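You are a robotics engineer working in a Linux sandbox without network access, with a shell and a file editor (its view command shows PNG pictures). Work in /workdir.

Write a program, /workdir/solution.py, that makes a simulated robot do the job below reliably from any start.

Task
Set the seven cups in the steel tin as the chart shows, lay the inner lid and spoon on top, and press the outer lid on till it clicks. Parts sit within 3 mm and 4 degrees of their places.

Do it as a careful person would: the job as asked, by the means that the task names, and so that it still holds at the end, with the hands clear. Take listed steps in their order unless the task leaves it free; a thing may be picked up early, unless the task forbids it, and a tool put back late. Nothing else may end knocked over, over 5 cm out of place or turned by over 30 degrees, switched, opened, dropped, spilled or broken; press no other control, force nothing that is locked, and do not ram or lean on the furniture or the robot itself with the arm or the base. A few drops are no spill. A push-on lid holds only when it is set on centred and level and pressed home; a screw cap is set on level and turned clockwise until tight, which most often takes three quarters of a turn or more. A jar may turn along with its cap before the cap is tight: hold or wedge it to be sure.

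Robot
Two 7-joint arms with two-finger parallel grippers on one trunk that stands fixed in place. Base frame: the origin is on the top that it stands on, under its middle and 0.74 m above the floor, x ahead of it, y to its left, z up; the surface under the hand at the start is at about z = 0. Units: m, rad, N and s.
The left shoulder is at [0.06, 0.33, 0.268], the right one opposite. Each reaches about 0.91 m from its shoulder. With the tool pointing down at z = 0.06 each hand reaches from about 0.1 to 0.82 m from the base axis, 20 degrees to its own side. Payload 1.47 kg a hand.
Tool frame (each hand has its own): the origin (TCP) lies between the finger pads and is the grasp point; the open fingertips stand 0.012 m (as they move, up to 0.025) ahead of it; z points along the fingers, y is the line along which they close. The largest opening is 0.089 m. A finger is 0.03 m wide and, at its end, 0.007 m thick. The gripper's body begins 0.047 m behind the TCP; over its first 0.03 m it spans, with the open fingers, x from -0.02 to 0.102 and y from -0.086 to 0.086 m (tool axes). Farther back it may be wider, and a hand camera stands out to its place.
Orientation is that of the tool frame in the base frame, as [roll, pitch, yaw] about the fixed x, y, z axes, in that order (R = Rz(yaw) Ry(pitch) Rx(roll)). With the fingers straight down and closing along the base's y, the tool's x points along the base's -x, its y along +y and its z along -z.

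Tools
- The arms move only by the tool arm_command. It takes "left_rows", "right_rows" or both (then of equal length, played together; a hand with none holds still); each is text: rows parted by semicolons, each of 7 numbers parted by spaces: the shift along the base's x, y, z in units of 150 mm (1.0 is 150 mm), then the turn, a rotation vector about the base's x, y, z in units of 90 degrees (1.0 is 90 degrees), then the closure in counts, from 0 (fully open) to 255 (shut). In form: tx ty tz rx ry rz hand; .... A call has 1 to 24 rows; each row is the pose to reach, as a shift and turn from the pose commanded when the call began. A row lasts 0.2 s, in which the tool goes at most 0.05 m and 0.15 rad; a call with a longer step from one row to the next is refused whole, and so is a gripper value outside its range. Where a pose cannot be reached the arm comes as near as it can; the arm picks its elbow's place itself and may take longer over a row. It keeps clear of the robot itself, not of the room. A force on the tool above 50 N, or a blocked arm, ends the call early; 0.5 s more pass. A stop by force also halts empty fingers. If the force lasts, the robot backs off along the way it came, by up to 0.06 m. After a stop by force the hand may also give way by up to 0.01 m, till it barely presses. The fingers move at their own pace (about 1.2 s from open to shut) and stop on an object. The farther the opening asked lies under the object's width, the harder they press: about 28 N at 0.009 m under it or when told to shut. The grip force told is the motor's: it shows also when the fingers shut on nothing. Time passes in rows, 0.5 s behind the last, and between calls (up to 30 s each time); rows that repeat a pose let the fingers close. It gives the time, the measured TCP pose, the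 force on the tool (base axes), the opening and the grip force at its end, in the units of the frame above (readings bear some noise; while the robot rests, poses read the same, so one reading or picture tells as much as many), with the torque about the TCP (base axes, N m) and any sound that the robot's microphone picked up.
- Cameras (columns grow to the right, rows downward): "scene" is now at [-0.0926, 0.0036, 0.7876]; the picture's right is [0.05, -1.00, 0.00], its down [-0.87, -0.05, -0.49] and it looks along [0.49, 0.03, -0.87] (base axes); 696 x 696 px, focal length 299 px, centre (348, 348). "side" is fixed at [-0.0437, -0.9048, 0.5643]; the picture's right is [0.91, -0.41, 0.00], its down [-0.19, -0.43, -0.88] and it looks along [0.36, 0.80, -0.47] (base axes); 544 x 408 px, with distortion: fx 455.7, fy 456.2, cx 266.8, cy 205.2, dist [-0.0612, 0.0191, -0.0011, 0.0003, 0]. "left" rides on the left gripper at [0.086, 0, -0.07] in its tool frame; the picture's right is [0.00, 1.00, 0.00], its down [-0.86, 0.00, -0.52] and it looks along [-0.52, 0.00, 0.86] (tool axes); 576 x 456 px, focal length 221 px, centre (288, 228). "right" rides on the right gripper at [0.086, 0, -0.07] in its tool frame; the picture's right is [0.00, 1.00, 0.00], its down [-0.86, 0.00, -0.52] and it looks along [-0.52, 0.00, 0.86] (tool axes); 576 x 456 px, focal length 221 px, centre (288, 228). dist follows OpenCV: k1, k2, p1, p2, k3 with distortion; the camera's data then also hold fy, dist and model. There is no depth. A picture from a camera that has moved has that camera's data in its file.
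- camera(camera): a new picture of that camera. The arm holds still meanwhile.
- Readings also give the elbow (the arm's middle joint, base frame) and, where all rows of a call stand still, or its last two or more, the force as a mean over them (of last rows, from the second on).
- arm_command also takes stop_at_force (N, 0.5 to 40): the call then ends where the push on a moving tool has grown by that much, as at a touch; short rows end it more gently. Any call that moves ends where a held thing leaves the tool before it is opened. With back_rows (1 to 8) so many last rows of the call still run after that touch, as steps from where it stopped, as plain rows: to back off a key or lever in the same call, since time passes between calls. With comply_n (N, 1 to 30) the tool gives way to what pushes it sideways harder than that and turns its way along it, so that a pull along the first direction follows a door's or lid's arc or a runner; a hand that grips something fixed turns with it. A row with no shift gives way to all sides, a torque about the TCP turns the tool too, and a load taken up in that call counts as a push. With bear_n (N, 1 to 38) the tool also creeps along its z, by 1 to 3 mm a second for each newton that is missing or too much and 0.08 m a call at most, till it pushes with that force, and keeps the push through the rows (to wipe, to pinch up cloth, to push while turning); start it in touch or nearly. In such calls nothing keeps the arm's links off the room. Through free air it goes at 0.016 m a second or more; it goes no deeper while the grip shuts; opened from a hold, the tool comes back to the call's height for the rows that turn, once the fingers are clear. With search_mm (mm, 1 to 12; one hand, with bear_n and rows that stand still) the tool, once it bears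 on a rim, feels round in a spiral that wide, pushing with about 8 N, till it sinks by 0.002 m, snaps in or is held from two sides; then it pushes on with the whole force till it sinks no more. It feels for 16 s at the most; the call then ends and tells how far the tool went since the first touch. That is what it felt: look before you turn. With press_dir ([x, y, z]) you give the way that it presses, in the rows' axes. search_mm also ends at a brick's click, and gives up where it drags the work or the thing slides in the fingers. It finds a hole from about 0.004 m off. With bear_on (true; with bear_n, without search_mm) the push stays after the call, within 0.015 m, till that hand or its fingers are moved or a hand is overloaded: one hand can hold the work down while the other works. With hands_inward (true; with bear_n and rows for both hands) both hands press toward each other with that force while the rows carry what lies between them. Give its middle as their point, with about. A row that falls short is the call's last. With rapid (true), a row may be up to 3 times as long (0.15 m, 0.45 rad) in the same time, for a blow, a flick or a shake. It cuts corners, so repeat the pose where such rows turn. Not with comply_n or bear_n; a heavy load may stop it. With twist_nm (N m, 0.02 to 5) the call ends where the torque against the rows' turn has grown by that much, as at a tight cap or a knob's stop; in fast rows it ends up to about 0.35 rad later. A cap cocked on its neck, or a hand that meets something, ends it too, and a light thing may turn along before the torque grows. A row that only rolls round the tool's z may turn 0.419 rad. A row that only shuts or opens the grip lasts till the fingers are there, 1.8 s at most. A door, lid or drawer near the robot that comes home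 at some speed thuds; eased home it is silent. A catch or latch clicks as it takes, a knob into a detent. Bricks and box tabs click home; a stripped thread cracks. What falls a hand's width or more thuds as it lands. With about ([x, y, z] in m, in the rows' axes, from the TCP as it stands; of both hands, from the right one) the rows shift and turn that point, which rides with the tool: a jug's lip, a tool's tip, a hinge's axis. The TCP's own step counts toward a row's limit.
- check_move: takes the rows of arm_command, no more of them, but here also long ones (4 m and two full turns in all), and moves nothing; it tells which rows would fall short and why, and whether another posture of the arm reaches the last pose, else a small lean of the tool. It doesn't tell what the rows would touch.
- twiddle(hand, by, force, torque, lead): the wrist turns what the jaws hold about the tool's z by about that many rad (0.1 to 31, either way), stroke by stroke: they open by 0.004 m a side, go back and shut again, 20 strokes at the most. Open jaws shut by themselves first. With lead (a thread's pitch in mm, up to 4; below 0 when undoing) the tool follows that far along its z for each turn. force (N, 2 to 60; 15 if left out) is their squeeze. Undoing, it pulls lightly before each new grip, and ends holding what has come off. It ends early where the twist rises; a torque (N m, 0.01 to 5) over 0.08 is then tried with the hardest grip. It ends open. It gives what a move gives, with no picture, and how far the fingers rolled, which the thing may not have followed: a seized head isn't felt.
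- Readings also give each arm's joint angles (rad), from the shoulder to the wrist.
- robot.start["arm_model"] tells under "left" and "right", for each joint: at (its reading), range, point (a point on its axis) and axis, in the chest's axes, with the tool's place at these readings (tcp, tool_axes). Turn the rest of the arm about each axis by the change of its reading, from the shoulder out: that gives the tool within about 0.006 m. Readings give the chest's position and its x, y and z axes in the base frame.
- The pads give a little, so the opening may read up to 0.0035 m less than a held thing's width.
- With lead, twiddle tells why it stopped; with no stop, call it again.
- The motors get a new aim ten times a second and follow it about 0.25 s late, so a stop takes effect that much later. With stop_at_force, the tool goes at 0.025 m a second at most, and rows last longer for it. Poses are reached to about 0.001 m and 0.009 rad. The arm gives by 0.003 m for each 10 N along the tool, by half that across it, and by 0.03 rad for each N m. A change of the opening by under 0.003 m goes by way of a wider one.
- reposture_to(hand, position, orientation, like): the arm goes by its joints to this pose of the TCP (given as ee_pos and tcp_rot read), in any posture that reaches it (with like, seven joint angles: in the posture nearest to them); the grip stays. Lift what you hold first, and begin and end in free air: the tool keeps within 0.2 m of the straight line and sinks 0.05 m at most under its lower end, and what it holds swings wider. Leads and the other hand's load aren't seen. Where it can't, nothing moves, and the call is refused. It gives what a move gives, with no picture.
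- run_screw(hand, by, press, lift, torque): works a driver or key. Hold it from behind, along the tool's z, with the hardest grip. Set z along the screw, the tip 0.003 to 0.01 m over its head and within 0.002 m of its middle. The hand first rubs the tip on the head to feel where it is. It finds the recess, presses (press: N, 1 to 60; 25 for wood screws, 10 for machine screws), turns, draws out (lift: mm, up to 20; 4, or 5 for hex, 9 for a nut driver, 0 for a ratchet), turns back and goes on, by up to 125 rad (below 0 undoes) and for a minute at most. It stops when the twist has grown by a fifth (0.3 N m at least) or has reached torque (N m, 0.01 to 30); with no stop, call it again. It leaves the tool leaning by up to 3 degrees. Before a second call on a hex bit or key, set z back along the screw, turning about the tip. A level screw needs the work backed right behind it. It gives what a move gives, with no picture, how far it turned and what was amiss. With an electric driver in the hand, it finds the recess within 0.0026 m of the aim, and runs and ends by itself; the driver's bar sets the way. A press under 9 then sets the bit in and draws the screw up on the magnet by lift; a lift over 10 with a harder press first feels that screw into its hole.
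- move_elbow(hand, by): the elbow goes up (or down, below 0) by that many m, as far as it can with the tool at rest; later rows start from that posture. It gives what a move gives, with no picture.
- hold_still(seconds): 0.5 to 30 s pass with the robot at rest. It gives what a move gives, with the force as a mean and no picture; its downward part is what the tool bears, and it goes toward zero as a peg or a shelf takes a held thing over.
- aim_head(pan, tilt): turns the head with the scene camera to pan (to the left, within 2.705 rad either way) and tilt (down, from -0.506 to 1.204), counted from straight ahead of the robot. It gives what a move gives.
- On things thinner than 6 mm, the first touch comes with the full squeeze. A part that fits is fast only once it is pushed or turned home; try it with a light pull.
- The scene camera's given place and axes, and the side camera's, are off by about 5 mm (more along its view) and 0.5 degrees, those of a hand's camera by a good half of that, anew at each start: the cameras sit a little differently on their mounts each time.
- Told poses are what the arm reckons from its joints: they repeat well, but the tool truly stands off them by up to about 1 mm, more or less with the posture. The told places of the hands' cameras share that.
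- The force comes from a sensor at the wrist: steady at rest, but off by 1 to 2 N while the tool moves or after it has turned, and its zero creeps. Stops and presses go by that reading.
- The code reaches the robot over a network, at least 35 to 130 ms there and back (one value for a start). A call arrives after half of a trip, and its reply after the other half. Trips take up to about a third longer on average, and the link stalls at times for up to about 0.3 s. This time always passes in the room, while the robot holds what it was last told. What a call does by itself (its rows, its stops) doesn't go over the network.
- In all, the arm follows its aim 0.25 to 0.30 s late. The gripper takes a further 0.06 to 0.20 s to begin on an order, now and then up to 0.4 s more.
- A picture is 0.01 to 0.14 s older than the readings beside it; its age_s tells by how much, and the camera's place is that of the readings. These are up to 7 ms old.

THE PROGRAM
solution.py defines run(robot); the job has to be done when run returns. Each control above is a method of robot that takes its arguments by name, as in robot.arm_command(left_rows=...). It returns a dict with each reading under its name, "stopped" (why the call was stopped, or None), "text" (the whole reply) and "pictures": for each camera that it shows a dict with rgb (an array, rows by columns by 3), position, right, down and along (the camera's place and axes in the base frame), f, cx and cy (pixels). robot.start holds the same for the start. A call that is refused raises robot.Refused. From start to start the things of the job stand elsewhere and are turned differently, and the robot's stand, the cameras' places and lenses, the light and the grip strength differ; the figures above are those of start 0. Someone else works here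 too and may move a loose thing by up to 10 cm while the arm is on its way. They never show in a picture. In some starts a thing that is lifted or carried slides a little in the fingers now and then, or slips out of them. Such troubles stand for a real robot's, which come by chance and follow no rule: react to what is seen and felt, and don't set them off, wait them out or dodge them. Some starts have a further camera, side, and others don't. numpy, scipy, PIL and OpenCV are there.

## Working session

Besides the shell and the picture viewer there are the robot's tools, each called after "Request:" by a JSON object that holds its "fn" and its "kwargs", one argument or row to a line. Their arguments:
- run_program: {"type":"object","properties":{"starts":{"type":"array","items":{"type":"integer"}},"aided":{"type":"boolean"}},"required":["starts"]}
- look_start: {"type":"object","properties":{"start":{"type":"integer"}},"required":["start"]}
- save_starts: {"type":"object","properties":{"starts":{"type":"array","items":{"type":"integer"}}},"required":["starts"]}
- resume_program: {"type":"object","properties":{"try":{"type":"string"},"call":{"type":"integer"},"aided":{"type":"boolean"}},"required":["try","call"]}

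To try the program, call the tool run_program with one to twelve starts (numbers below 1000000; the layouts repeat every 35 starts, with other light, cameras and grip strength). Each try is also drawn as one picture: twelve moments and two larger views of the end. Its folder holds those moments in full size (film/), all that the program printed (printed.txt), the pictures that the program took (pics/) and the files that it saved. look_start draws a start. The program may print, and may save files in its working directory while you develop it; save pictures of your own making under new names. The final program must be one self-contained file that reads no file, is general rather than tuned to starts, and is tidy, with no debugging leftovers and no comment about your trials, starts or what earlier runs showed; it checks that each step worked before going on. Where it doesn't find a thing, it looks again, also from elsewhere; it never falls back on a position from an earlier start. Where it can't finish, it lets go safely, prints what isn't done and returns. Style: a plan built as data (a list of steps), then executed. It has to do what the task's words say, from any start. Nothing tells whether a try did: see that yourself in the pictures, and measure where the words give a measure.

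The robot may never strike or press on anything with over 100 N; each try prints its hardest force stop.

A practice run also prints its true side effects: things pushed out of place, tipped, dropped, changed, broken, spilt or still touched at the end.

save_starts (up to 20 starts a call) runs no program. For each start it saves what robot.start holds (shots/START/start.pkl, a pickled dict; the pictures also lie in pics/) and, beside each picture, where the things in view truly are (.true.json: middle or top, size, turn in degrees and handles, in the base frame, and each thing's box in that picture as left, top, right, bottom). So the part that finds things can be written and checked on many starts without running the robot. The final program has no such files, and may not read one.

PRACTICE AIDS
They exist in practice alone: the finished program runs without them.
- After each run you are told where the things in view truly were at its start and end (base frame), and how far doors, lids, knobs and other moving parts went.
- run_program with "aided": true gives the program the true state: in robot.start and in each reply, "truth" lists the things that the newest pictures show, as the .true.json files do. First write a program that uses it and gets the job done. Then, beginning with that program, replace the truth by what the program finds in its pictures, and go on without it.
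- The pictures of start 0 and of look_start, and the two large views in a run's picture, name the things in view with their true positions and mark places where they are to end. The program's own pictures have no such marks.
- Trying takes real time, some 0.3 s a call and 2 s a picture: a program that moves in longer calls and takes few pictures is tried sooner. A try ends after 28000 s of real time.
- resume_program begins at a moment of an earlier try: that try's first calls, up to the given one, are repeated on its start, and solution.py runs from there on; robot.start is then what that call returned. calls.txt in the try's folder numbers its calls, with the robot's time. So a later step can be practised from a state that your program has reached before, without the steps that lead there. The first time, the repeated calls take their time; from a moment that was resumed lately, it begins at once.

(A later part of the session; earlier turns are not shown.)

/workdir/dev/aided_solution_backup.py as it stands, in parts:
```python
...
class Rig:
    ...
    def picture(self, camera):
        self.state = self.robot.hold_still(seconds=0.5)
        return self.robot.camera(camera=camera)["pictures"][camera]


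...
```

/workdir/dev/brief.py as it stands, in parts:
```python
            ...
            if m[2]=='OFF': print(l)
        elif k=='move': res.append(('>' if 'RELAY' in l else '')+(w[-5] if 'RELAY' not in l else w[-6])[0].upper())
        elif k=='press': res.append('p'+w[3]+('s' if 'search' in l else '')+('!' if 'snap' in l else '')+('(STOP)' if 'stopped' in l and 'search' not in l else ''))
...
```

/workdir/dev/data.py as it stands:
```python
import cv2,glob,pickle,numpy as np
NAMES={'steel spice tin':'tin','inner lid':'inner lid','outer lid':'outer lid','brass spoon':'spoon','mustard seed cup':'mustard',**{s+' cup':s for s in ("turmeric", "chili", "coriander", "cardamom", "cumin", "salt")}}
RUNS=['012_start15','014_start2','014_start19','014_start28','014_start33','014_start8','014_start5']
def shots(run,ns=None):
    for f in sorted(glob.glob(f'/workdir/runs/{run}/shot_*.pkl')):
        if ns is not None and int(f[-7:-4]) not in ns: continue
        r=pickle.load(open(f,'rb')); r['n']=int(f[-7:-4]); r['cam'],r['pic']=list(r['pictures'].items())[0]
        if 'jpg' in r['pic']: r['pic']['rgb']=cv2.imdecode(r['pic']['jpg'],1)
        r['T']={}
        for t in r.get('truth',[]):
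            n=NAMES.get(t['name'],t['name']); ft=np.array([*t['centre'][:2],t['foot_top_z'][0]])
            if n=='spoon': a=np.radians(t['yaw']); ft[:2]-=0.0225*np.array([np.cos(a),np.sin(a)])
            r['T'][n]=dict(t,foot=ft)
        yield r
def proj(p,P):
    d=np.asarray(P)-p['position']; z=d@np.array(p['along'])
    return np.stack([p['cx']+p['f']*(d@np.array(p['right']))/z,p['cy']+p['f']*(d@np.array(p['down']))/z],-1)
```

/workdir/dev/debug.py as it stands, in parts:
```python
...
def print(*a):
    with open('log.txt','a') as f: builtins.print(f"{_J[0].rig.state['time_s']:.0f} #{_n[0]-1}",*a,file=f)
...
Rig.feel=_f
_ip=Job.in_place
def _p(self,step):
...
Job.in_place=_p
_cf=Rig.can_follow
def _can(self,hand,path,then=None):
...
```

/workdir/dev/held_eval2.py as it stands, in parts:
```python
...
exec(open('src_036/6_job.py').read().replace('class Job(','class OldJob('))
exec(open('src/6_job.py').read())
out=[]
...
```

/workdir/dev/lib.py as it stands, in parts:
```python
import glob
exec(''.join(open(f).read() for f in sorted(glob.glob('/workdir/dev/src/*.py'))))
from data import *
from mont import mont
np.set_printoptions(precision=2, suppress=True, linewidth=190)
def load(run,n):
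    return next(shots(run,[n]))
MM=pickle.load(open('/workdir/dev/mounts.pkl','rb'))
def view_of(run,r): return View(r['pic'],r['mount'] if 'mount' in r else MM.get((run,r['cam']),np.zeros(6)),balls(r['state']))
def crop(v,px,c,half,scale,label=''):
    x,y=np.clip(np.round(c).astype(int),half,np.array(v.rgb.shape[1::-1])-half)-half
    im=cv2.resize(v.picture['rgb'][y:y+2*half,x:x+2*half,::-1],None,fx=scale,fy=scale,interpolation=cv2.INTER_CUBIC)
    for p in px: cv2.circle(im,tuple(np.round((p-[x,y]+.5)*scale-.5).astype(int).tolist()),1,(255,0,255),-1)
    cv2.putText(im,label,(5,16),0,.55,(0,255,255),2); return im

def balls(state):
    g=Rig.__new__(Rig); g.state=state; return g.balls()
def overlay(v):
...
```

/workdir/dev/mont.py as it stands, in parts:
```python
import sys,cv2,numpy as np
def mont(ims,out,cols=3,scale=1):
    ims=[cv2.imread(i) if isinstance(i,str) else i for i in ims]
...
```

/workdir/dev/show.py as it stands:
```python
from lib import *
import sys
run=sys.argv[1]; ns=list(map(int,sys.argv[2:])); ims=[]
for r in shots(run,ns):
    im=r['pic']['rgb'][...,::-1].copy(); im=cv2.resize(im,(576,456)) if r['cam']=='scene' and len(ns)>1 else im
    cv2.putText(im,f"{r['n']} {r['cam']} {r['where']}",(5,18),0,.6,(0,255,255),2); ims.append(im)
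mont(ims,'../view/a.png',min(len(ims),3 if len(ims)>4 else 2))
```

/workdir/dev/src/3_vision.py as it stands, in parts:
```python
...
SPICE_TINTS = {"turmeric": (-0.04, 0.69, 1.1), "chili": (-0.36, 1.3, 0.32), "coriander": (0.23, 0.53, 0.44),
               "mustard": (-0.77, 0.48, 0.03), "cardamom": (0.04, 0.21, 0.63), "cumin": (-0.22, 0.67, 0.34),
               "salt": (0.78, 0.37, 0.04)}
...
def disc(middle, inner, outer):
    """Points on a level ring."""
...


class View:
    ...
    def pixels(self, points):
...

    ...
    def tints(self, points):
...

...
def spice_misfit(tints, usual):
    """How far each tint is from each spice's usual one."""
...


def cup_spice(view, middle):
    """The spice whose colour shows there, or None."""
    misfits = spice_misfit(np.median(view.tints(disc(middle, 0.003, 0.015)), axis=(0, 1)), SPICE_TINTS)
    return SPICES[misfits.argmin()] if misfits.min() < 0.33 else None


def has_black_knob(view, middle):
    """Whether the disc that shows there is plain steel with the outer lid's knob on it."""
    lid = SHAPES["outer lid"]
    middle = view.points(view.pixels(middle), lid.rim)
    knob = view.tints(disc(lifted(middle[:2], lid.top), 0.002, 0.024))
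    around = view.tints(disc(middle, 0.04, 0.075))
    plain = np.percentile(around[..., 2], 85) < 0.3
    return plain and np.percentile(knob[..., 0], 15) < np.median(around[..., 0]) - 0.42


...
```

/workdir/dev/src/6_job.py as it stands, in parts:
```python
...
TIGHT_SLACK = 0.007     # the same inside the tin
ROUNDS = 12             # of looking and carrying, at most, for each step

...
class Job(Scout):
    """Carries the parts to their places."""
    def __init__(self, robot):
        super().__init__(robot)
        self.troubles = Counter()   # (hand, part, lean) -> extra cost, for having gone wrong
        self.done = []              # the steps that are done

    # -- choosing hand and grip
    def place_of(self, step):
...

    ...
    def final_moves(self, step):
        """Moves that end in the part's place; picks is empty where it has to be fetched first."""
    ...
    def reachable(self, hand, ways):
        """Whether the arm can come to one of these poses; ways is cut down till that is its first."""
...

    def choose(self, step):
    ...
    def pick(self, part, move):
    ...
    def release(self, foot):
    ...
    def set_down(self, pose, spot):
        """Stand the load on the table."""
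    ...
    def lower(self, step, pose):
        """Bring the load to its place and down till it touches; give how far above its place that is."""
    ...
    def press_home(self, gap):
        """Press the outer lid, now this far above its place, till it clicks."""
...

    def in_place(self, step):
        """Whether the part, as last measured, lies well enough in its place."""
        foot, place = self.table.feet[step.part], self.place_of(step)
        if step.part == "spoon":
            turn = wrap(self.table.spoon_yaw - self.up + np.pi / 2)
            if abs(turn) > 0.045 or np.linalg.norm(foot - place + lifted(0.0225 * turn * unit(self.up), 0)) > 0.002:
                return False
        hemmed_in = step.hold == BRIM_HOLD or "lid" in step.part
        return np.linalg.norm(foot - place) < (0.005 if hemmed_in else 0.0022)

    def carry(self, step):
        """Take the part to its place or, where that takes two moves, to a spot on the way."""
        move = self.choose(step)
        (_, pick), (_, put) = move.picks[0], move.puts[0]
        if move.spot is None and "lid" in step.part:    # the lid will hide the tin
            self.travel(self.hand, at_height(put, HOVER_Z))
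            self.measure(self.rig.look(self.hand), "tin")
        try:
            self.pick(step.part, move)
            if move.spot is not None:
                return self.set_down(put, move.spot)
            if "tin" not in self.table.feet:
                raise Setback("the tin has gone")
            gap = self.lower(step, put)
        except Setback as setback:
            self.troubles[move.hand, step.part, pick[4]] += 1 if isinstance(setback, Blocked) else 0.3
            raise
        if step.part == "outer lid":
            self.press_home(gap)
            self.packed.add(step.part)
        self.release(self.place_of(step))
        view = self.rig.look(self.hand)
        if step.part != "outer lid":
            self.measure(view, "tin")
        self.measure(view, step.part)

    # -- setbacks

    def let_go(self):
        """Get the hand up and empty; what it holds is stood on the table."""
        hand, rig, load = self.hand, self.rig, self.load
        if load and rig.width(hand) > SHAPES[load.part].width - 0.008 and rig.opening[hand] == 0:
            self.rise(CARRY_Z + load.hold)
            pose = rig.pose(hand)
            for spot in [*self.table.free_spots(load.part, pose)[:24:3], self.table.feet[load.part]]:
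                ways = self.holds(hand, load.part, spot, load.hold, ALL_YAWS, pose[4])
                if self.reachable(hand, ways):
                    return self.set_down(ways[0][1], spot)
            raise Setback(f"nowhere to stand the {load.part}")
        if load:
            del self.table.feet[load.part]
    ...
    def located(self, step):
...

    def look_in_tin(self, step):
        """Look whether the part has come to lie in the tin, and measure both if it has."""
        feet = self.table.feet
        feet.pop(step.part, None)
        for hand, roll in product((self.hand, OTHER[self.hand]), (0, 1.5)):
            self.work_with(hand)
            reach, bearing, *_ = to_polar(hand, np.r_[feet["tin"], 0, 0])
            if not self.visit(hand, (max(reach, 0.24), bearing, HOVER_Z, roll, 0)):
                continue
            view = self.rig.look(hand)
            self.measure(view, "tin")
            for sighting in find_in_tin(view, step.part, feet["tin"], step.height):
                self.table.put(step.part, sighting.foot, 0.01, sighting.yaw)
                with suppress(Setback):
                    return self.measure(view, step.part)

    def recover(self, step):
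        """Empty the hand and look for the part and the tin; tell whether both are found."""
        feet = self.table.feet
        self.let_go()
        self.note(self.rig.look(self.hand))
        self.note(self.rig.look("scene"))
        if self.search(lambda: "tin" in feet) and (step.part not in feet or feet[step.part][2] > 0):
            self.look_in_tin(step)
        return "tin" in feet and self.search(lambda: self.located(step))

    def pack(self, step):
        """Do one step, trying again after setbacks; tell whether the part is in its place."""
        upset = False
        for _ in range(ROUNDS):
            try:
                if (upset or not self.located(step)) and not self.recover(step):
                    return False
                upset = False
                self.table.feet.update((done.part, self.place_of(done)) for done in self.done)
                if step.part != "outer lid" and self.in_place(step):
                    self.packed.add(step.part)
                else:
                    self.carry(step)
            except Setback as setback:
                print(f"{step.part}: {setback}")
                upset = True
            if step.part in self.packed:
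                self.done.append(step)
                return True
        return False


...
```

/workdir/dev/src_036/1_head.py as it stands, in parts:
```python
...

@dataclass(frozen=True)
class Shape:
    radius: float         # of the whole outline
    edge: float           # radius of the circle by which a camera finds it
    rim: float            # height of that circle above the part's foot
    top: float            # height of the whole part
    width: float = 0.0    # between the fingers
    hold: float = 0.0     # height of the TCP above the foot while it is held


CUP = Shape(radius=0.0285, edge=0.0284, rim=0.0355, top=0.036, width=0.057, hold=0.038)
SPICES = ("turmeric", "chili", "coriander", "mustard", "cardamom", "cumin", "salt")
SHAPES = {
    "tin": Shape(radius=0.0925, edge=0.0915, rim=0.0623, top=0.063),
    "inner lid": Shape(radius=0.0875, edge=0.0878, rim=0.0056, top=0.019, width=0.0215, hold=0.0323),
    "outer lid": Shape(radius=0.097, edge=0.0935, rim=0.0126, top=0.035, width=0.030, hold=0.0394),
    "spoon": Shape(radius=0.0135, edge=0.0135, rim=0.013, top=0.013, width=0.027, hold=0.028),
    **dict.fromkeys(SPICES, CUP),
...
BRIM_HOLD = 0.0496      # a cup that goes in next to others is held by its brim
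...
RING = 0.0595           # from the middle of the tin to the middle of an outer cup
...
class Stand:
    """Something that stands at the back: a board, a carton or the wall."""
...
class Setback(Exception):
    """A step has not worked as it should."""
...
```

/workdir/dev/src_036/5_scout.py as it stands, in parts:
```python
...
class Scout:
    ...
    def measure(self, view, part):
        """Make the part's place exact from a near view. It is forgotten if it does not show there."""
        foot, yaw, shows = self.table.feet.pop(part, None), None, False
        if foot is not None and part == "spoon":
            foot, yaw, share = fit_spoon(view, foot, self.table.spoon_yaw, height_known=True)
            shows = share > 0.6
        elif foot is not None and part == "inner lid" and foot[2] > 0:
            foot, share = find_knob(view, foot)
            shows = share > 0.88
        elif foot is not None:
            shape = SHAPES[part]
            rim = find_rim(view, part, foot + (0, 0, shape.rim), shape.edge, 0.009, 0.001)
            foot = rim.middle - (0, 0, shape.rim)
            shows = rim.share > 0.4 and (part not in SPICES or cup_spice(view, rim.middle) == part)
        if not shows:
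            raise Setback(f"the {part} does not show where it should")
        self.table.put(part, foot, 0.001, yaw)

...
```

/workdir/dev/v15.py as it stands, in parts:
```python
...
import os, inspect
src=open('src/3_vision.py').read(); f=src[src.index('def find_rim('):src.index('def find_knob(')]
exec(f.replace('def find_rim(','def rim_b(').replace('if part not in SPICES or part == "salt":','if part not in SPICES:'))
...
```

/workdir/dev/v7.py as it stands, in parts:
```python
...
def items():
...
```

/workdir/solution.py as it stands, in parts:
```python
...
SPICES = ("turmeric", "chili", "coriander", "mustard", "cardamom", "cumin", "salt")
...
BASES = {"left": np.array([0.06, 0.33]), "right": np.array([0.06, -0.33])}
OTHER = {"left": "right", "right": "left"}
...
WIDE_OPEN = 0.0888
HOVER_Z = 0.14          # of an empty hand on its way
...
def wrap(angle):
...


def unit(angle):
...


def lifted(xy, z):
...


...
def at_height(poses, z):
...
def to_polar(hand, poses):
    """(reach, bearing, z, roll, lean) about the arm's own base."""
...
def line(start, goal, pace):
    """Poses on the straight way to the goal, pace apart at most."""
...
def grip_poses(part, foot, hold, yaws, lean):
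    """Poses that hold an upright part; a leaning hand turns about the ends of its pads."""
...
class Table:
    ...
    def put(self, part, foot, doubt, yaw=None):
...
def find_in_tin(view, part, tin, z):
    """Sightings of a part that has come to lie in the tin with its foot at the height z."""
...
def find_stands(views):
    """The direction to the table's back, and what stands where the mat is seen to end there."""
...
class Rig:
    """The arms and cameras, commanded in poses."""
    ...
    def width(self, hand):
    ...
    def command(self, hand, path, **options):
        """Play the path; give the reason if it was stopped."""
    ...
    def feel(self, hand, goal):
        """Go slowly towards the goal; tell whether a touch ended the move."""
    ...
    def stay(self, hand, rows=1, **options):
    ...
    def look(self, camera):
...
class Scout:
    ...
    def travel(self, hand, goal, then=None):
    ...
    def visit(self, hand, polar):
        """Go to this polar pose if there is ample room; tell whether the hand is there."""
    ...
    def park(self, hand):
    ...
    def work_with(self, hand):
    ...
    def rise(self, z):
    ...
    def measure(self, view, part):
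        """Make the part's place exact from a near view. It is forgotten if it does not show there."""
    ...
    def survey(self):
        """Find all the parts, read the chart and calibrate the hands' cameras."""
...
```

```bash
cd /workdir/dev; python3 - <<'EOF'
p='src/1_head.py'; s=open(p).read()
old=s[s.index("@dataclass\nclass Step:"):s.index("@dataclass\nclass Load:")]
new='''@dataclass
class Step:
    action: str           # the method of Job that does it
    part: str
    offset: tuple = (0, 0)      # the part's place from the tin's middle: up and left on the chart
    height: float = 0.0   # of its foot in that place
    hold: float = 0.0     # height of the TCP above its foot
    gap: float = 0.004    # how far above that place the first touch may come


'''
s=s.replace(old,new); open(p,'w').write(s)

p='src/6_job.py'; s=open(p).read()
s=s.replace('''ROUNDS = 12 ''','''RIM_OPENING = 0.035     # at which the corners of the fingertips rest on a cup's rim
ROUNDS = 12 ''')
s=s.replace("        self.done = []              # the steps that are done\n","        self.laid = []              # the steps whose parts are in the tin\n")

old=s[s.index("    def in_place(self, step):"):s.index("    def carry(self, step):")]
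s=s.replace(old,'')
old=s[s.index("    def carry(self, step):"):s.index("    # -- setbacks")]
new='''    def carry(self, step):
        """Take the part to a spot on the way, or to its place: then it is still held, this far above it."""
        move = self.choose(step)
        (_, pick), (_, put) = move.picks[0], move.puts[0]
        if move.spot is None and "lid" in step.part:    # the lid will hide the tin
            self.travel(self.hand, at_height(put, HOVER_Z))
            self.measure(self.rig.look(self.hand), "tin")
        try:
            self.pick(step.part, move)
            if move.spot is not None:
                return self.set_down(put, move.spot)
            if "tin" not in self.table.feet:
                raise Setback("the tin has gone")
            return self.lower(step, put)
        except Setback as setback:
            self.troubles[move.hand, step.part, pick[4]] += 1 if isinstance(setback, Blocked) else 0.3
            raise

    def slide(self, step):
        """Shift a cup that the fingers cannot get round, by bearing lightly on its rim."""
        moves = sorted(self.final_moves(step), key=lambda move: move.puts[0][0])
        move = next((move for move in moves if self.reachable(move.hand, move.puts)), None)
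        if move is None:
            raise Setback(f"no hand can reach the {step.part}")
        hand, rig, pose = move.hand, self.rig, move.puts[0][1]
        rig.opening[hand] = RIM_OPENING
        self.travel(hand, at_height(pose, HOVER_Z), then=pose)
        rig.move(hand, at_height(pose, 0.09))
        view = rig.look(hand)
        self.measure(view, "tin")
        self.measure(view, step.part)
        foot = self.table.feet[step.part]
        pose = grip_poses(step.part, foot, CUP.top + 0.023, [pose[3]], pose[4])[0]
        rig.move(hand, pose + [0, 0, 0.008, 0, 0], 0.01)
        if not rig.feel(hand, pose - [0, 0, 0.008, 0, 0]) or abs(rig.pose(hand)[2] - pose[2]) > 0.005:
            raise Setback(f"the fingertips did not come to rest on the {step.part}")
        rig.stay(hand, rows=3, bear_n=5)
        start = rig.pose(hand)
        rig.command(hand, line(start, start + np.r_[self.place_of(step) - foot, 0, 0], 0.0007), bear_n=5)
        self.rise(HOVER_Z)

    def misfit(self, step):
        """How far the part, as last measured, is from its place; 1 is the most that will do."""
        miss, turn = self.table.feet[step.part] - self.place_of(step), 0
        if step.part == "spoon":    # its middle counts, not its bowl
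            turn = wrap(self.table.spoon_yaw - self.up + np.pi / 2)
            miss += lifted(0.0225 * turn * unit(self.up), 0)
        return max(np.linalg.norm(miss) / 0.003, abs(turn) / 0.04)

    def views_into_tin(self):
        """Views from above the tin, from one side after another. The tin is measured in each."""
        for hand, roll in product((self.hand, OTHER[self.hand]), (0, 1.5)):
            self.work_with(hand)
            self.rig.opening[hand] = WIDE_OPEN
            reach, bearing, *_ = to_polar(hand, np.r_[self.table.feet["tin"], 0, 0])
            if self.visit(hand, (max(reach, 0.24), bearing, HOVER_Z, roll, 0)):
                view = self.rig.look(hand)
                self.measure(view, "tin")
                yield view

    # -- the actions of the plan: each takes one go at its step and tells whether the step is done

    def lay(self, step, leeway):
        hemmed_in = step.hold == BRIM_HOLD      # it cannot be gripped again, and is left to tidy
        if self.misfit(step) < (3 if hemmed_in else leeway):
            self.packed.add(step.part)
            self.laid.append(step)
            return True
        if self.carry(step) is not None:
            self.release(self.place_of(step))
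            view = self.rig.look(self.hand)
            self.measure(view, "tin")
            self.measure(view, step.part)
        return False

    def tidy(self, _, leeway):
        """Measure all the cups once more, for a later one may have pushed them, and slide the worst back."""
        misfits = {}
        for view in self.views_into_tin():
            for cup in self.laid:
                self.table.put(cup.part, self.place_of(cup), 0.01)
                with suppress(Setback):
                    self.measure(view, cup.part)
                    misfits[cup.part] = self.misfit(cup)
            if len(misfits) == len(self.laid):
                break
        worst = max(self.laid, key=lambda cup: misfits.get(cup.part, 0))
        if misfits.get(worst.part, 0) < leeway:
            return True
        self.table.put(worst.part, self.place_of(worst), 0.01)
        self.slide(worst)
        return False

    def close(self, step, _):
        gap = self.carry(step)
        if gap is None:
            return False
        self.press_home(gap)
        self.packed.add(step.part)
        self.release(self.place_of(step))
        self.measure(self.rig.look(self.hand), step.part)
        return True

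'''
s=s.replace(old,new)
old=s[s.index("    def look_in_tin(self, step):"):s.index("    def recover(self, step):")]
new='''    def look_in_tin(self, step):
        """Look whether the part has come to lie in the tin, and measure both if it has."""
        self.table.feet.pop(step.part, None)
        for view in self.views_into_tin():
            for sighting in find_in_tin(view, step.part, self.table.feet["tin"], step.height):
                self.table.put(step.part, sighting.foot, 0.01, sighting.yaw)
                with suppress(Setback):
                    return self.measure(view, step.part)

'''
s=s.replace(old,new)
old=s[s.index("    def pack(self, step):"):]
new='''    def perform(self, step):
        """Do one step, trying again after setbacks; tell whether it is done."""
        upset = False
        for leeway in np.linspace(0.72, 1, ROUNDS):
            try:
                if (upset or not self.located(step)) and not self.recover(step):
                    return False
                upset = False
                self.table.feet.update((laid.part, self.place_of(laid)) for laid in self.laid)
                if getattr(self, step.action)(step, leeway):
                    return True
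            except Setback as setback:
                print(f"{step.action} {step.part}: {setback}")
                if step.part in self.packed:    # the lid has clicked all the same
                    return True
                upset = True
        return False


def make_plan(chart):
    """The steps in the leaflet's order. chart lists the middle cup, then the ring anticlockwise from the top."""
    ring = [(spice, tuple(RING * unit(k * np.pi / 3))) for k, spice in enumerate(chart[1:])]
    return [
        Step("lay", chart[0], (0, 0), 0.004, CUP.hold),
        *(Step("lay", spice, offset, 0.004, CUP.hold) for spice, offset in ring[0::2]),
        *(Step("lay", spice, offset, 0.004, BRIM_HOLD, gap=0.013) for spice, offset in ring[1::2]),
        Step("tidy", "tin"),
        Step("lay", "inner lid", (0, 0), 0.040, SHAPES["inner lid"].hold),
        Step("lay", "spoon", (-0.049, 0.0225), 0.043, SHAPES["spoon"].hold),
        Step("close", "outer lid", (0, 0), 0.053, SHAPES["outer lid"].hold, gap=0.012),
    ]


def run(robot):
    job = Job(robot)
    try:
        job.survey()
    except Setback as setback:
        print(f"Nothing is packed: {setback}")
        return
    plan = make_plan(job.chart)
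    while plan and job.perform(plan[0]):
        plan.pop(0)
    with suppress(Setback):
        job.let_go()
        job.park(job.hand)
    if plan:
        print("Not done:", ", ".join(f"{step.action} {step.part}" for step in plan))
'''
s=s.replace(old,new); open(p,'w').write(s)

p='debug.py'; s=open(p).read()
old=s[s.index("_ip=Job.in_place"):s.index("_cf=Rig.can_follow")]
new='''_ip=Job.misfit
def _p(self,step):
    m=_ip(self,step); f=self.table.feet[step.part]
    if f[2]>0: print('result' if step.part not in self.packed else 'check',step.part,'OK' if m<.74 else 'OFF',(f-self.place_of(step))[:2]*1000,'true',((_last[step.part]-_last['tin']-self.place_of(step)+self.table.feet['tin'])[:2]*1000) if step.part in _last and 'tin' in _last else None,round(m,2))
    return m
Job.misfit=_p
'''
s=s.replace(old,new); open(p,'w').write(s)
p='brief.py'; s=open(p).read()
s=s.replace("        elif k=='move':","        elif k=='check':\n            if 'OFF' in l: print(l)\n            res.append('c'+w[-1].lstrip('0'))\n        elif k=='move':")
open(p,'w').write(s)
EOF
cat > mk_x5.py <<'EOF'
from lib import *
import sys
run,n=sys.argv[1],int(sys.argv[2])
R=list(shots(run,[0,1,2,3,4,5,6,15])); V=[view_of(run,r) for r in R if r['where'] in('survey','_s')]
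up,st=find_stands(V); r=load(run,n); M={}
for x in shots(run,range(16,n+1)): M[x['cam']]=x['mount'].tolist()
print(f'''
def setup(robot):
    J=Job(robot); J.up={up}; J.hand={r['cam']!r}
    J.table.stands=[Stand(np.array(f),*a) for f,*a in {[(s.foot.tolist(),float(s.back),float(s.length),float(s.height),float(s.lean)) for s in st]}]
    for k,m in {M}.items(): J.rig.mounts[k]=np.array(m)
    for k,f in { {k:f.tolist() for k,f in r['feet'].items()} }.items(): J.table.put(k,np.array(f),.002)
    J.table.spoon_yaw={[np.radians(x['T']['spoon']['yaw']) for x in R if 'spoon' in x['T']][0]}
    J.chart=['turmeric','chili','salt','cumin','cardamom','mustard','coriander']; J.overviews=[J.rig.look('scene')]*8
    J.packed=set({r['packed']}); plan=make_plan(J.chart); J.laid=[s for s in plan if s.part in J.packed]
    for h in BASES: J.rig.opening[h]=J.rig.width(h)
    return J,[s for s in plan if s.part not in J.packed]
''')
EOF
./py mk_x5.py 036_start210 76 > x5.py; cat >> x5.py <<'EOF'
def run(robot):
    J,plan=setup(robot); J.table.feet.pop('coriander',None)
    for s in plan[:2]: print(s.action,s.part,J.perform(s))
EOF
cat src/*.py debug.py x5.py > ../solution.py; awk 'length>120' src/*.py
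```

```text
(no output)
```

Request:
{"fn": "resume_program", "kwargs": {
  "try": "036_start210",
  "call": 387,
  "aided": true
}}

```text
start 210: the program ran to its end; ended at 634 s after 123 calls; force stops 0; side effects: none; picture: runs/037_start210/film.png
truly, at the start (base frame, m): steel spice tin middle [0.206, -0.064, 0.032], turned -94.0 degrees; turmeric cup middle [0.383, -0.373, 0.018], turned 72.0 degrees; chili cup middle [0.27, -0.463, 0.018], turned 83.0 degrees; coriander cup middle [0.387, -0.115, 0.018], turned -74.0 degrees; mustard seed cup middle [0.395, -0.282, 0.018], turned -111.0 degrees; cardamom cup middle [0.252, -0.282, 0.018], turned -81.0 degrees; cumin cup middle [0.391, -0.485, 0.018], turned 17.0 degrees; salt cup middle [0.126, -0.221, 0.018], turned -51.0 degrees; inner lid middle [0.405, 0.454, 0.01], turned -62.0 degrees; brass spoon middle [0.403, 0.152, 0.007], turned -80.0 degrees; outer lid middle [0.233, 0.213, 0.018], turned -88.0 degrees; leaflet middle [0.609, 0.055, 0.133], turned -90.0 degrees; spice chart middle [0.596, -0.324, 0.133], turned -85.0 degrees
truly, at the end (base frame, m): steel spice tin middle [0.206, -0.064, 0.032], turned -94.0 degrees; turmeric cup middle [0.204, -0.063, 0.022], turned 102.0 degrees; chili cup middle [0.265, -0.064, 0.022], turned 116.0 degrees; coriander cup middle [0.238, -0.115, 0.022], turned 21.0 degrees; mustard seed cup middle [0.176, -0.114, 0.022], turned -56.0 degrees; cardamom cup middle [0.146, -0.063, 0.022], turned -89.0 degrees; cumin cup middle [0.177, -0.011, 0.022], turned 161.0 degrees; salt cup middle [0.235, -0.013, 0.022], turned -118.0 degrees; inner lid middle [0.405, 0.454, 0.01], turned -62.0 degrees; brass spoon middle [0.403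, 0.152, 0.007], turned -80.0 degrees; outer lid middle [0.233, 0.213, 0.018], turned -88.0 degrees; leaflet middle [0.609, 0.055, 0.133], turned -90.0 degrees
```

```bash
cd /workdir; cat runs/037_start210/log.txt | cut -c1-160
```

```text
524 #3   measure tin share 1.1 err [-1.1 -0.1  0. ]
524 #3   measure coriander share 0.8 err [-1.4 -0.2 -0. ]
524 #3 result coriander OFF [3.8 3.4] true [4.1 3.4] 1.68
524 #3 lay coriander True
527 #4   measure tin share 1.11 err [-1.1 -0.   0. ]
527 #4   measure turmeric share 0.86 err [-0.8  0.2 -0. ]
527 #4 check turmeric OK [-1.7  1.2] true [-2.  1.] 0.68
527 #4   measure chili share 0.81 err [-0.9  0.1 -0. ]
527 #4 check chili OFF [0.8 3.9] true [0.5 3.8] 1.32
527 #4   measure cumin share 0.74 err [-0.8 -0.4 -0. ]
527 #4 check cumin OK [1.2 1.2] true [0.9 1.6] 0.57
527 #4   measure mustard share 0.83 err [-1.1  0.8 -0. ]
527 #4 check mustard OFF [-3.4  1.4] true [-3.4  0.6] 1.23
527 #4   measure salt share 0.75 err [-0.9 -0.3  0. ]
527 #4 check salt OK [-0.4 -0.9] true [-0.6 -0.6] 0.32
527 #4   measure cardamom share 0.77 err [-0.4 -0.  -0. ]
527 #4 check cardamom OK [0.2 1.2] true [-0.5  1.2] 0.4
527 #4   measure coriander share 0.79 err [-1.5  0.  -0. ]
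527 #4 check coriander OFF [3.7 3.5] true [4.1 3.4] 1.7
532 #5   measure tin share 1.07 err [-1.2  0.   0. ]
532 #5   measure coriander share 0.75 err None
532 #5 tidy tin: the coriander does not show where it should
542 #8   measure tin share 1.09 err [-1.3  0.1  0. ]
542 #8   measure turmeric share 0.96 err [-0.9  0.1 -0. ]
542 #8 check turmeric OK [-1.6  1. ] true [-2.  1.] 0.65
542 #8   measure chili share 0.8 err [-0.9  0.1 -0. ]
542 #8 check chili OFF [0.8 3.8] true [0.5 3.8] 1.29
542 #8   measure cumin share 0.76 err [-0.9 -0.4 -0. ]
542 #8 check cumin OK [1.2 1.1] true [0.9 1.6] 0.55
542 #8   measure mustard share 0.84 err [-1.2  0.9 -0. ]
542 #8 check mustard OFF [-3.4  1.4] true [-3.4  0.6] 1.22
542 #8   measure salt share 0.74 err [-1.  -0.4  0. ]
542 #8 check salt OK [-0.4 -1.1] true [-0.6 -0.6] 0.37
542 #8   measure cardamom share 0.77 err [-0.5  0.1 -0. ]
542 #8 check cardamom OK [0.2 1.3] true [-0.5  1.2] 0.43
542 #8   measure coriander share 0.78 err [-1.7  0.1 -0. ]
542 #8 check coriander OFF [3.7 3.5] true [4.1 3.4] 1.68
547 #9   measure tin share 1.05 err [-1.1  0.1  0. ]
547 #9   measure coriander share 0.74 err None
547 #9 tidy tin: the coriander does not show where it should
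556 #12   measure tin share 1.08 err [-0.8  0.   0. ]
556 #12   measure turmeric share 0.88 err [-0.5  0.2 -0. ]
556 #12 check turmeric OK [-1.7  1.1] true [-2.  1.] 0.68
556 #12   measure chili share 0.83 err [-0.5  0.2 -0. ]
556 #12 check chili OFF [0.8 3.9] true [0.5 3.8] 1.34
556 #12   measure cumin share 0.77 err [-0.5 -0.4 -0. ]
556 #12 check cumin OK [1.2 1.1] true [0.9 1.6] 0.56
556 #12   measure mustard share 0.85 err [-0.8  0.8 -0. ]
556 #12 check mustard OFF [-3.4  1.4] true [-3.4  0.6] 1.22
556 #12   measure salt share 0.86 err [-0.6 -0.4  0. ]
556 #12 check salt OK [-0.4 -1.1] true [-0.6 -0.6] 0.37
556 #12   measure cardamom share 0.88 err [-0.1  0.1 -0. ]
556 #12 check cardamom OK [0.2 1.2] true [-0.5  1.2] 0.41
556 #12   measure coriander share 0.68 err [-1.  -0.4 -0. ]
556 #12 check coriander OFF [3.9 3. ] true [4.1 3.4] 1.64
561 #13   measure tin share 1.04 err [-1.5  0.1  0. ]
561 #13   measure coriander share 0.78 err [-2.7 -0.  -0. ]
564 #13   touch at 1.5 stopped in row 5 (right hand): the force on the to
565 #13 press 5  None 8.0 None
567 #13 press 5  None 4.4 None
573 #14   measure tin share 1.07 err [-1.   0.2  0. ]
573 #14   measure turmeric share 0.92 err [-0.8  0.4 -0. ]
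573 #14 check turmeric OK [-1.7  1.1] true [-2.  1.] 0.69
573 #14   measure chili share 0.78 err [-0.9  0.7 -0. ]
573 #14 check chili OFF [0.7 4.3] true [0.5 3.8] 1.45
573 #14   measure cumin share 0.78 err [-0.9 -0.2 -0. ]
573 #14 check cumin OK [1.1 1.2] true [0.9 1.6] 0.53
573 #14   measure mustard share 0.86 err [-1.1  1.  -0. ]
573 #14 check mustard OFF [-3.4  1.4] true [-3.4  0.6] 1.23
573 #14   measure salt share 0.84 err [-0.9 -0.2  0. ]
573 #14 check salt OK [-0.4 -1. ] true [-0.6 -0.6] 0.37
573 #14   measure cardamom share 0.77 err [-0.4  0.1 -0. ]
573 #14 check cardamom OK [0.1 1. ] true [-0.5  1.2] 0.35
573 #14   measure coriander share 0.72 err [-0.6  0.3 -0. ]
573 #14 check coriander OFF [2.5 1.5] true [2.1 1.4] 0.99
578 #15   measure tin share 1.09 err [-1.4 -0.1  0. ]
578 #15   measure chili share 0.6 err [-0.9 -0.3 -0. ]
581 #15   touch at 1.4 stopped in row 4 (right hand): the force on the to
582 #15 press 5  None 5.6 None
584 #15 press 5  None 4.7 None
589 #16 MOVED chili [266. -60.   4.] [265. -64.   4.] 0
589 #16   measure tin share 1.07 err [-1.2  0.2  0. ]
589 #16   measure turmeric share 0.94 err [-0.8  0.4 -0. ]
589 #16 check turmeric OK [-1.7  1.2] true [-2.  1.] 0.68
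589 #16   measure chili share 0.81 err [-1.4  0.7 -0. ]
589 #16 check chili OK [-0.7  0.3] true [-0.5 -0.2] 0.25
589 #16   measure cumin share 0.75 err [-0.9 -0.3 -0. ]
589 #16 check cumin OK [1.2 1.1] true [0.9 1.6] 0.53
589 #16   measure mustard share 0.92 err [-1.   1.1 -0. ]
589 #16 check mustard OFF [-3.3  1.5] true [-3.4  0.6] 1.2
589 #16   measure salt share 0.83 err [-1.2 -0.   0. ]
589 #16 check salt OK [-0.6 -0.9] true [-0.6 -0.6] 0.34
589 #16   measure cardamom share 0.78 err [-0.5  0.1 -0. ]
589 #16 check cardamom OK [0.1 1.1] true [-0.5  1.2] 0.36
589 #16   measure coriander share 0.76 err [-0.7  0.2 -0. ]
589 #16 check coriander OFF [2.6 1.4] true [2.1 1.4] 0.97
594 #17   measure tin share 0.93 err [-1.2  0.1  0. ]
594 #17   measure mustard share 0.79 err [-1.5  0.6 -0. ]
596 #17   touch at 1.5 stopped in row 5 (right hand): the force on the to
598 #17 press 5  None 6.3 None
599 #17 press 5  None 6.6 None
604 #18   measure tin share 1.09 err [-0.9  0.3  0. ]
604 #18   measure turmeric share 0.95 err [-0.5  0.4 -0. ]
604 #18 check turmeric OK [-1.7  1.1] true [-2.  1.] 0.67
604 #18   measure chili share 0.69 err [-1.1  0.7 -0. ]
604 #18 check chili OK [-0.7  0.2] true [-0.5 -0.2] 0.24
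604 #18   measure cumin share 0.8 err [-0.6 -0.3 -0. ]
604 #18 check cumin OK [1.2 1. ] true [0.9 1.6] 0.51
604 #18   measure mustard share 0.86 err [-0.2  0.8 -0. ]
604 #18 check mustard OK [0.2 2.1] true [-0.4  1.6] 0.71
604 #18   measure salt share 0.76 err [-0.9 -0.1  0. ]
604 #18 check salt OK [-0.6 -1. ] true [-0.6 -0.6] 0.38
604 #18   measure cardamom share 0.79 err [-0.1  0.2 -0. ]
604 #18 check cardamom OK [0.3 1.1] true [-0.5  1.2] 0.36
604 #18   measure coriander share 0.75 err [-1.4  0.2 -0. ]
604 #18 check coriander OFF [2.6 1.4] true [3.1 1.4] 0.96
609 #19   measure tin share 1.02 err [-1.1  0.1  0. ]
609 #19   measure coriander share 0.84 err None
609 #19 tidy tin: the coriander does not show where it should
618 #22   measure tin share 1.1 err [-1.2 -0.1  0. ]
618 #22   measure turmeric share 0.92 err [-0.9 -0.  -0. ]
618 #22 check turmeric OK [-1.6  1.1] true [-2.  1.] 0.66
618 #22   measure chili share 0.84 err [-1.4  0.4 -0. ]
618 #22 check chili OK [-0.7  0.3] true [-0.5 -0.2] 0.24
618 #22   measure cumin share 0.77 err [-1.  -0.5 -0. ]
618 #22 check cumin OK [1.1 1.2] true [0.9 1.6] 0.55
618 #22   measure mustard share 0.81 err [-0.5  0.4 -0. ]
618 #22 check mustard OFF [0.3 2.2] true [-0.4  1.6] 0.74
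618 #22   measure salt share 0.84 err [-1.1 -0.3  0. ]
618 #22 check salt OK [-0.5 -0.8] true [-0.6 -0.6] 0.32
618 #22   measure cardamom share 0.74 err [-0.5 -0.2 -0. ]
618 #22 check cardamom OK [0.2 1.1] true [-0.5  1.2] 0.38
618 #22   measure coriander share 0.76 err [-1.6 -0.3 -0. ]
618 #22 check coriander OFF [2.7 1.3] true [3.1 1.4] 1.0
624 #23   measure tin share 1.02 err [-1.  0.  0.]
624 #23   measure coriander share 0.81 err [-2.5 -0.  -0. ]
626 #23   touch at 1.5 stopped in row 4 (right hand): the force on the to
627 #23 press 5  None 5.7 None
629 #23 press 5  None 4.6 None
634 #24   measure tin share 1.09 err [-1.2 -0.   0. ]
634 #24   measure turmeric share 0.88 err [-0.9  0.1 -0. ]
634 #24 check turmeric OK [-1.7  1.2] true [-2.  1.] 0.69
634 #24   measure chili share 0.72 err [-1.4  0.5 -0. ]
634 #24 check chili OK [-0.7  0.3] true [-0.5 -0.2] 0.27
634 #24   measure cumin share 0.79 err [-0.9 -0.4 -0. ]
634 #24 check cumin OK [1.2 1.2] true [0.9 1.6] 0.56
634 #24   measure mustard share 0.93 err [-0.6  0.4 -0. ]
634 #24 check mustard OK [0.2 2.1] true [-0.4  1.6] 0.69
634 #24   measure salt share 0.82 err [-1.1 -0.2  0. ]
634 #24 check salt OK [-0.5 -0.8] true [-0.6 -0.6] 0.32
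634 #24   measure cardamom share 0.79 err [-0.5 -0.1 -0. ]
634 #24 check cardamom OK [0.2 1.1] true [-0.5  1.2] 0.37
634 #24   measure coriander share 0.78 err [-1.3  0.3 -0. ]
634 #24 check coriander OK [2.  0.7] true [2.1 0.4] 0.71
634 #24 tidy tin True
```

```bash
cd /workdir/dev; cat > t2.py <<'EOF'
from lib import *
run='037_start210'; ims=[]
for r in shots(run,[4,5,13,19]):
    v=view_of(run,r); m=r['T']['coriander']['foot']+[0,0,CUP.rim]
    t=np.median(v.tints(disc(m,.003,.015)),axis=(0,1)); print(r['n'],t,spice_misfit(t,SPICE_TINTS),v.mat_colour)
    im=v.picture['rgb'][...,::-1].copy()
    for p in v.pixels(disc(m,.015,.015)[0]): cv2.circle(im,tuple(np.round(p).astype(int).tolist()),1,(255,0,255),-1)
    ims.append(im)
mont(ims[:2],'../view/a.png',2)
EOF
./py t2.py
```

```text
4 [0.06 0.52 0.44] [0.68 0.82 0.08 0.59 0.36 0.23 0.56] [ 82.37 118.43 117.37]
5 [-0.14  0.53  0.43] [0.69 0.78 0.18 0.51 0.39 0.17 0.63] [ 84.35 122.77 121.78]
13 [-0.16  0.54  0.43] [0.69 0.78 0.2  0.51 0.39 0.17 0.64] [ 81.76 119.18 118.15]
19 [-0.13  0.54  0.45] [0.67 0.78 0.18 0.53 0.38 0.18 0.64] [ 80.14 116.92 115.91]
```

View /workdir/view/a.png

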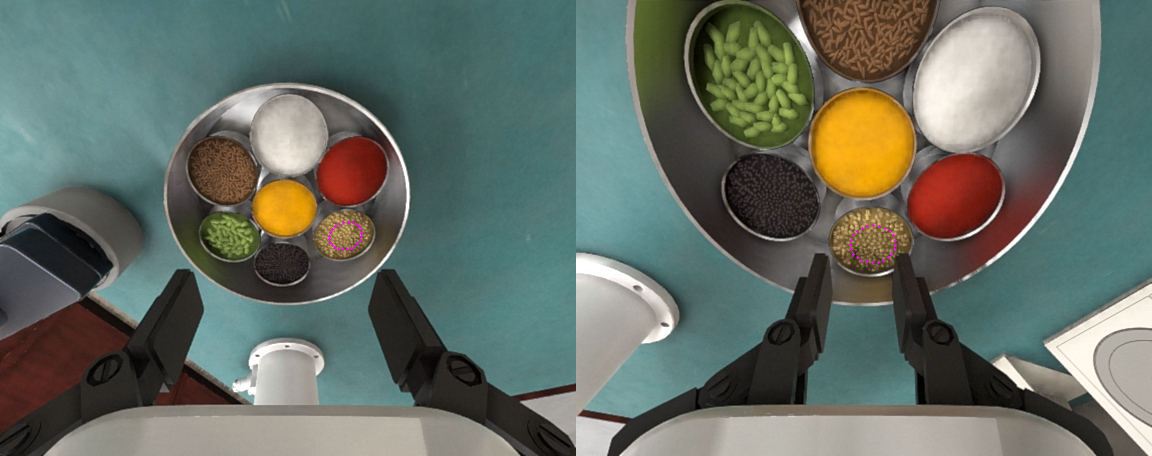

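```bash
cd /workdir/dev; python3 - <<'EOF'
p='src/3_vision.py'; s=open(p).read()
old=s[s.index("def cup_spice(view, middle):"):s.index("def has_black_knob")]
new='''def cup_spice(view, middle, expected=None):
    """The spice whose colour shows there, or None. A close call goes to the expected one."""
    misfits = spice_misfit(np.median(view.tints(disc(middle, 0.003, 0.015)), axis=(0, 1)), SPICE_TINTS)
    misfits -= [0.06 * (spice == expected) for spice in SPICES]
    return SPICES[misfits.argmin()] if misfits.min() < 0.33 else None


'''
s=s.replace(old,new); open(p,'w').write(s)
p='src/5_scout.py'; s=open(p).read()
s=s.replace("cup_spice(view, rim.middle) == part","cup_spice(view, rim.middle, part) == part"); open(p,'w').write(s)
p='src/6_job.py'; s=open(p).read()
old=s[s.index("    def slide(self, step):"):s.index("    def misfit(self, step):")]
new='''    def slide(self, step, miss):
        """Shift a cup that stands this far off its place, by bearing lightly on its rim."""
        moves = sorted(self.final_moves(step), key=lambda move: move.puts[0][0])
        move = next((move for move in moves if self.reachable(move.hand, move.puts)), None)
        if move is None:
            raise Setback(f"no hand can reach the {step.part}")
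        hand, rig, pose = move.hand, self.rig, move.puts[0][1]
        rig.opening[hand] = RIM_OPENING
        self.travel(hand, at_height(pose, HOVER_Z), then=pose)
        self.measure(rig.look(hand), "tin")
        pose = grip_poses(step.part, self.place_of(step) + miss, CUP.top + 0.024, [pose[3]], pose[4])[0]
        rig.move(hand, at_height(pose, HOVER_Z - 0.03))
        rig.move(hand, pose + [0, 0, 0.01, 0, 0], 0.01)
        if not rig.feel(hand, pose - [0, 0, 0.008, 0, 0]) or abs(rig.pose(hand)[2] - pose[2]) > 0.005:
            raise Setback(f"the fingertips did not come to rest on the {step.part}")
        rig.stay(hand, rows=3, bear_n=5)
        rig.command(hand, line(rig.pose(hand), rig.pose(hand) - np.r_[miss, 0, 0], 0.0007), bear_n=5)
        self.rise(HOVER_Z)

'''
s=s.replace(old,new)
old=s[s.index("        misfits = {}\n"):s.index("    def close(self, step, _):")]
new='''        misses = {}
        for view in self.views_into_tin():
            for cup in self.laid:
                with suppress(Setback):
                    self.measure(view, cup.part)
                    misses[cup.part] = self.misfit(cup), self.table.feet[cup.part] - self.place_of(cup), cup
                self.table.put(cup.part, self.place_of(cup), 0.003)
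            if len(misses) == len(self.laid):
                break
        if not misses:
            raise Setback("no cup shows in the tin")
        misfit, miss, cup = max(misses.values(), key=lambda found: found[0])
        if misfit >= leeway:
            self.slide(cup, miss)
        return misfit < leeway

'''
s=s.replace(old,new); open(p,'w').write(s)
EOF
cat src/*.py debug.py x5.py > ../solution.py; awk 'length>120' src/*.py
```

```text
(no output)
```

Request:
{"fn": "resume_program", "kwargs": {
  "try": "036_start210",
  "call": 387,
  "aided": true
}}

```text
start 210: the program ran to its end; ended at 576 s after 63 calls; force stops 0; side effects: none; picture: runs/038_start210/film.png
truly, at the start (base frame, m): steel spice tin middle [0.206, -0.064, 0.032], turned -94.0 degrees; turmeric cup middle [0.383, -0.373, 0.018], turned 72.0 degrees; chili cup middle [0.27, -0.463, 0.018], turned 83.0 degrees; coriander cup middle [0.387, -0.115, 0.018], turned -74.0 degrees; mustard seed cup middle [0.395, -0.282, 0.018], turned -111.0 degrees; cardamom cup middle [0.252, -0.282, 0.018], turned -81.0 degrees; cumin cup middle [0.391, -0.485, 0.018], turned 17.0 degrees; salt cup middle [0.126, -0.221, 0.018], turned -51.0 degrees; inner lid middle [0.405, 0.454, 0.01], turned -62.0 degrees; brass spoon middle [0.403, 0.152, 0.007], turned -80.0 degrees; outer lid middle [0.233, 0.213, 0.018], turned -88.0 degrees; leaflet middle [0.609, 0.055, 0.133], turned -90.0 degrees; spice chart middle [0.596, -0.324, 0.133], turned -85.0 degrees
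truly, at the end (base frame, m): steel spice tin middle [0.206, -0.064, 0.032], turned -94.0 degrees; turmeric cup middle [0.204, -0.063, 0.022], turned 102.0 degrees; chili cup middle [0.266, -0.063, 0.022], turned 117.0 degrees; coriander cup middle [0.235, -0.116, 0.022], turned 21.0 degrees; mustard seed cup middle [0.175, -0.115, 0.022], turned -56.0 degrees; cardamom cup middle [0.146, -0.063, 0.022], turned -89.0 degrees; cumin cup middle [0.177, -0.011, 0.022], turned 161.0 degrees; salt cup middle [0.235, -0.013, 0.022], turned -118.0 degrees; inner lid middle [0.405, 0.454, 0.01], turned -62.0 degrees; brass spoon middle [0.403, 0.152, 0.007], turned -80.0 degrees; outer lid middle [0.233, 0.213, 0.018], turned -88.0 degrees; leaflet middle [0.609, 0.055, 0.133], turned -90.0 degrees
```

```bash
cd /workdir; grep -v "measure\|OK" runs/038_start210/log.txt | cut -c1-160; grep check runs/038_start210/log.txt | tail -7
```

```text
525 #3 result coriander OFF [3.8 3.4] true [4.1 3.4] 1.68
525 #3 lay coriander True
528 #4 check chili OFF [0.9 3.8] true [0.5 3.8] 1.31
528 #4 check mustard OFF [-3.4  1.3] true [-3.4  0.6] 1.22
528 #4 check coriander OFF [3.8 3.2] true [4.1 3.4] 1.65
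536 #5   touch at 0.3 stopped in row 6 (right hand): the force on the to
537 #5 press 5  None 5.4 None
539 #5 press 5  None 3.7 None
545 #6 MOVED coriander [ 240. -112.    4.] [ 235. -116.    4.] 0
545 #6 check chili OFF [0.8 3.7] true [0.5 3.8] 1.27
545 #6 check mustard OFF [-3.4  1.4] true [-3.4  0.6] 1.24
553 #7   touch at 0.4 stopped in row 5 (right hand): the force on the to
554 #7 press 5  None 4.6 None
556 #7 press 5  None 4.3 None
561 #8 check mustard OFF [-3.4  1.4] true [-3.4  0.6] 1.23
568 #9   touch at 0.7 stopped in row 6 (right hand): the force on the to
570 #9 press 5  None 6.2 None
571 #9 press 5  None 5.9 None
576 #10 tidy tin True
576 #10 check turmeric OK [-1.7  1.1] true [-2.  1.] 0.67
576 #10 check chili OK [0.4 1.1] true [0.5 0.8] 0.4
576 #10 check cumin OK [1.1 1.1] true [0.9 1.6] 0.52
576 #10 check mustard OK [-1.3  0.6] true [-1.4  0.6] 0.47
576 #10 check salt OK [-0.5 -1. ] true [-0.6 -0.6] 0.37
576 #10 check cardamom OK [0.2 1.1] true [-0.5  1.2] 0.37
576 #10 check coriander OK [-0.9 -0.9] true [-0.9 -0.6] 0.42
```

```bash
cd /workdir/dev; grep "measure inner lid" ../runs/036_start207/log.txt | cut -c1-100; grep -h -B1 "result inner lid" ../runs/0{26,27,28,30,33,36}*/log.txt | grep -o "inner lid share [0-9.]*" | sort | uniq -c;  ./py show.py 036_start207 103 104 105 106
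```

```text
652 #95   measure inner lid share 0.95 err [-0.6 -0.7  0. ]
656 #96   measure inner lid share 0.92 err [-0.7 -1.   0. ]
683 #100   measure inner lid share 0.56 err None
689 #103   measure inner lid share 0.44 err None
693 #104   measure inner lid share 0.5 err None
716 #105   measure inner lid share 1.0 err [0.8 1.  0. ]
      2 inner lid share 0.91
      1 inner lid share 0.94
      5 inner lid share 0.97
     60 inner lid share 1.0
```

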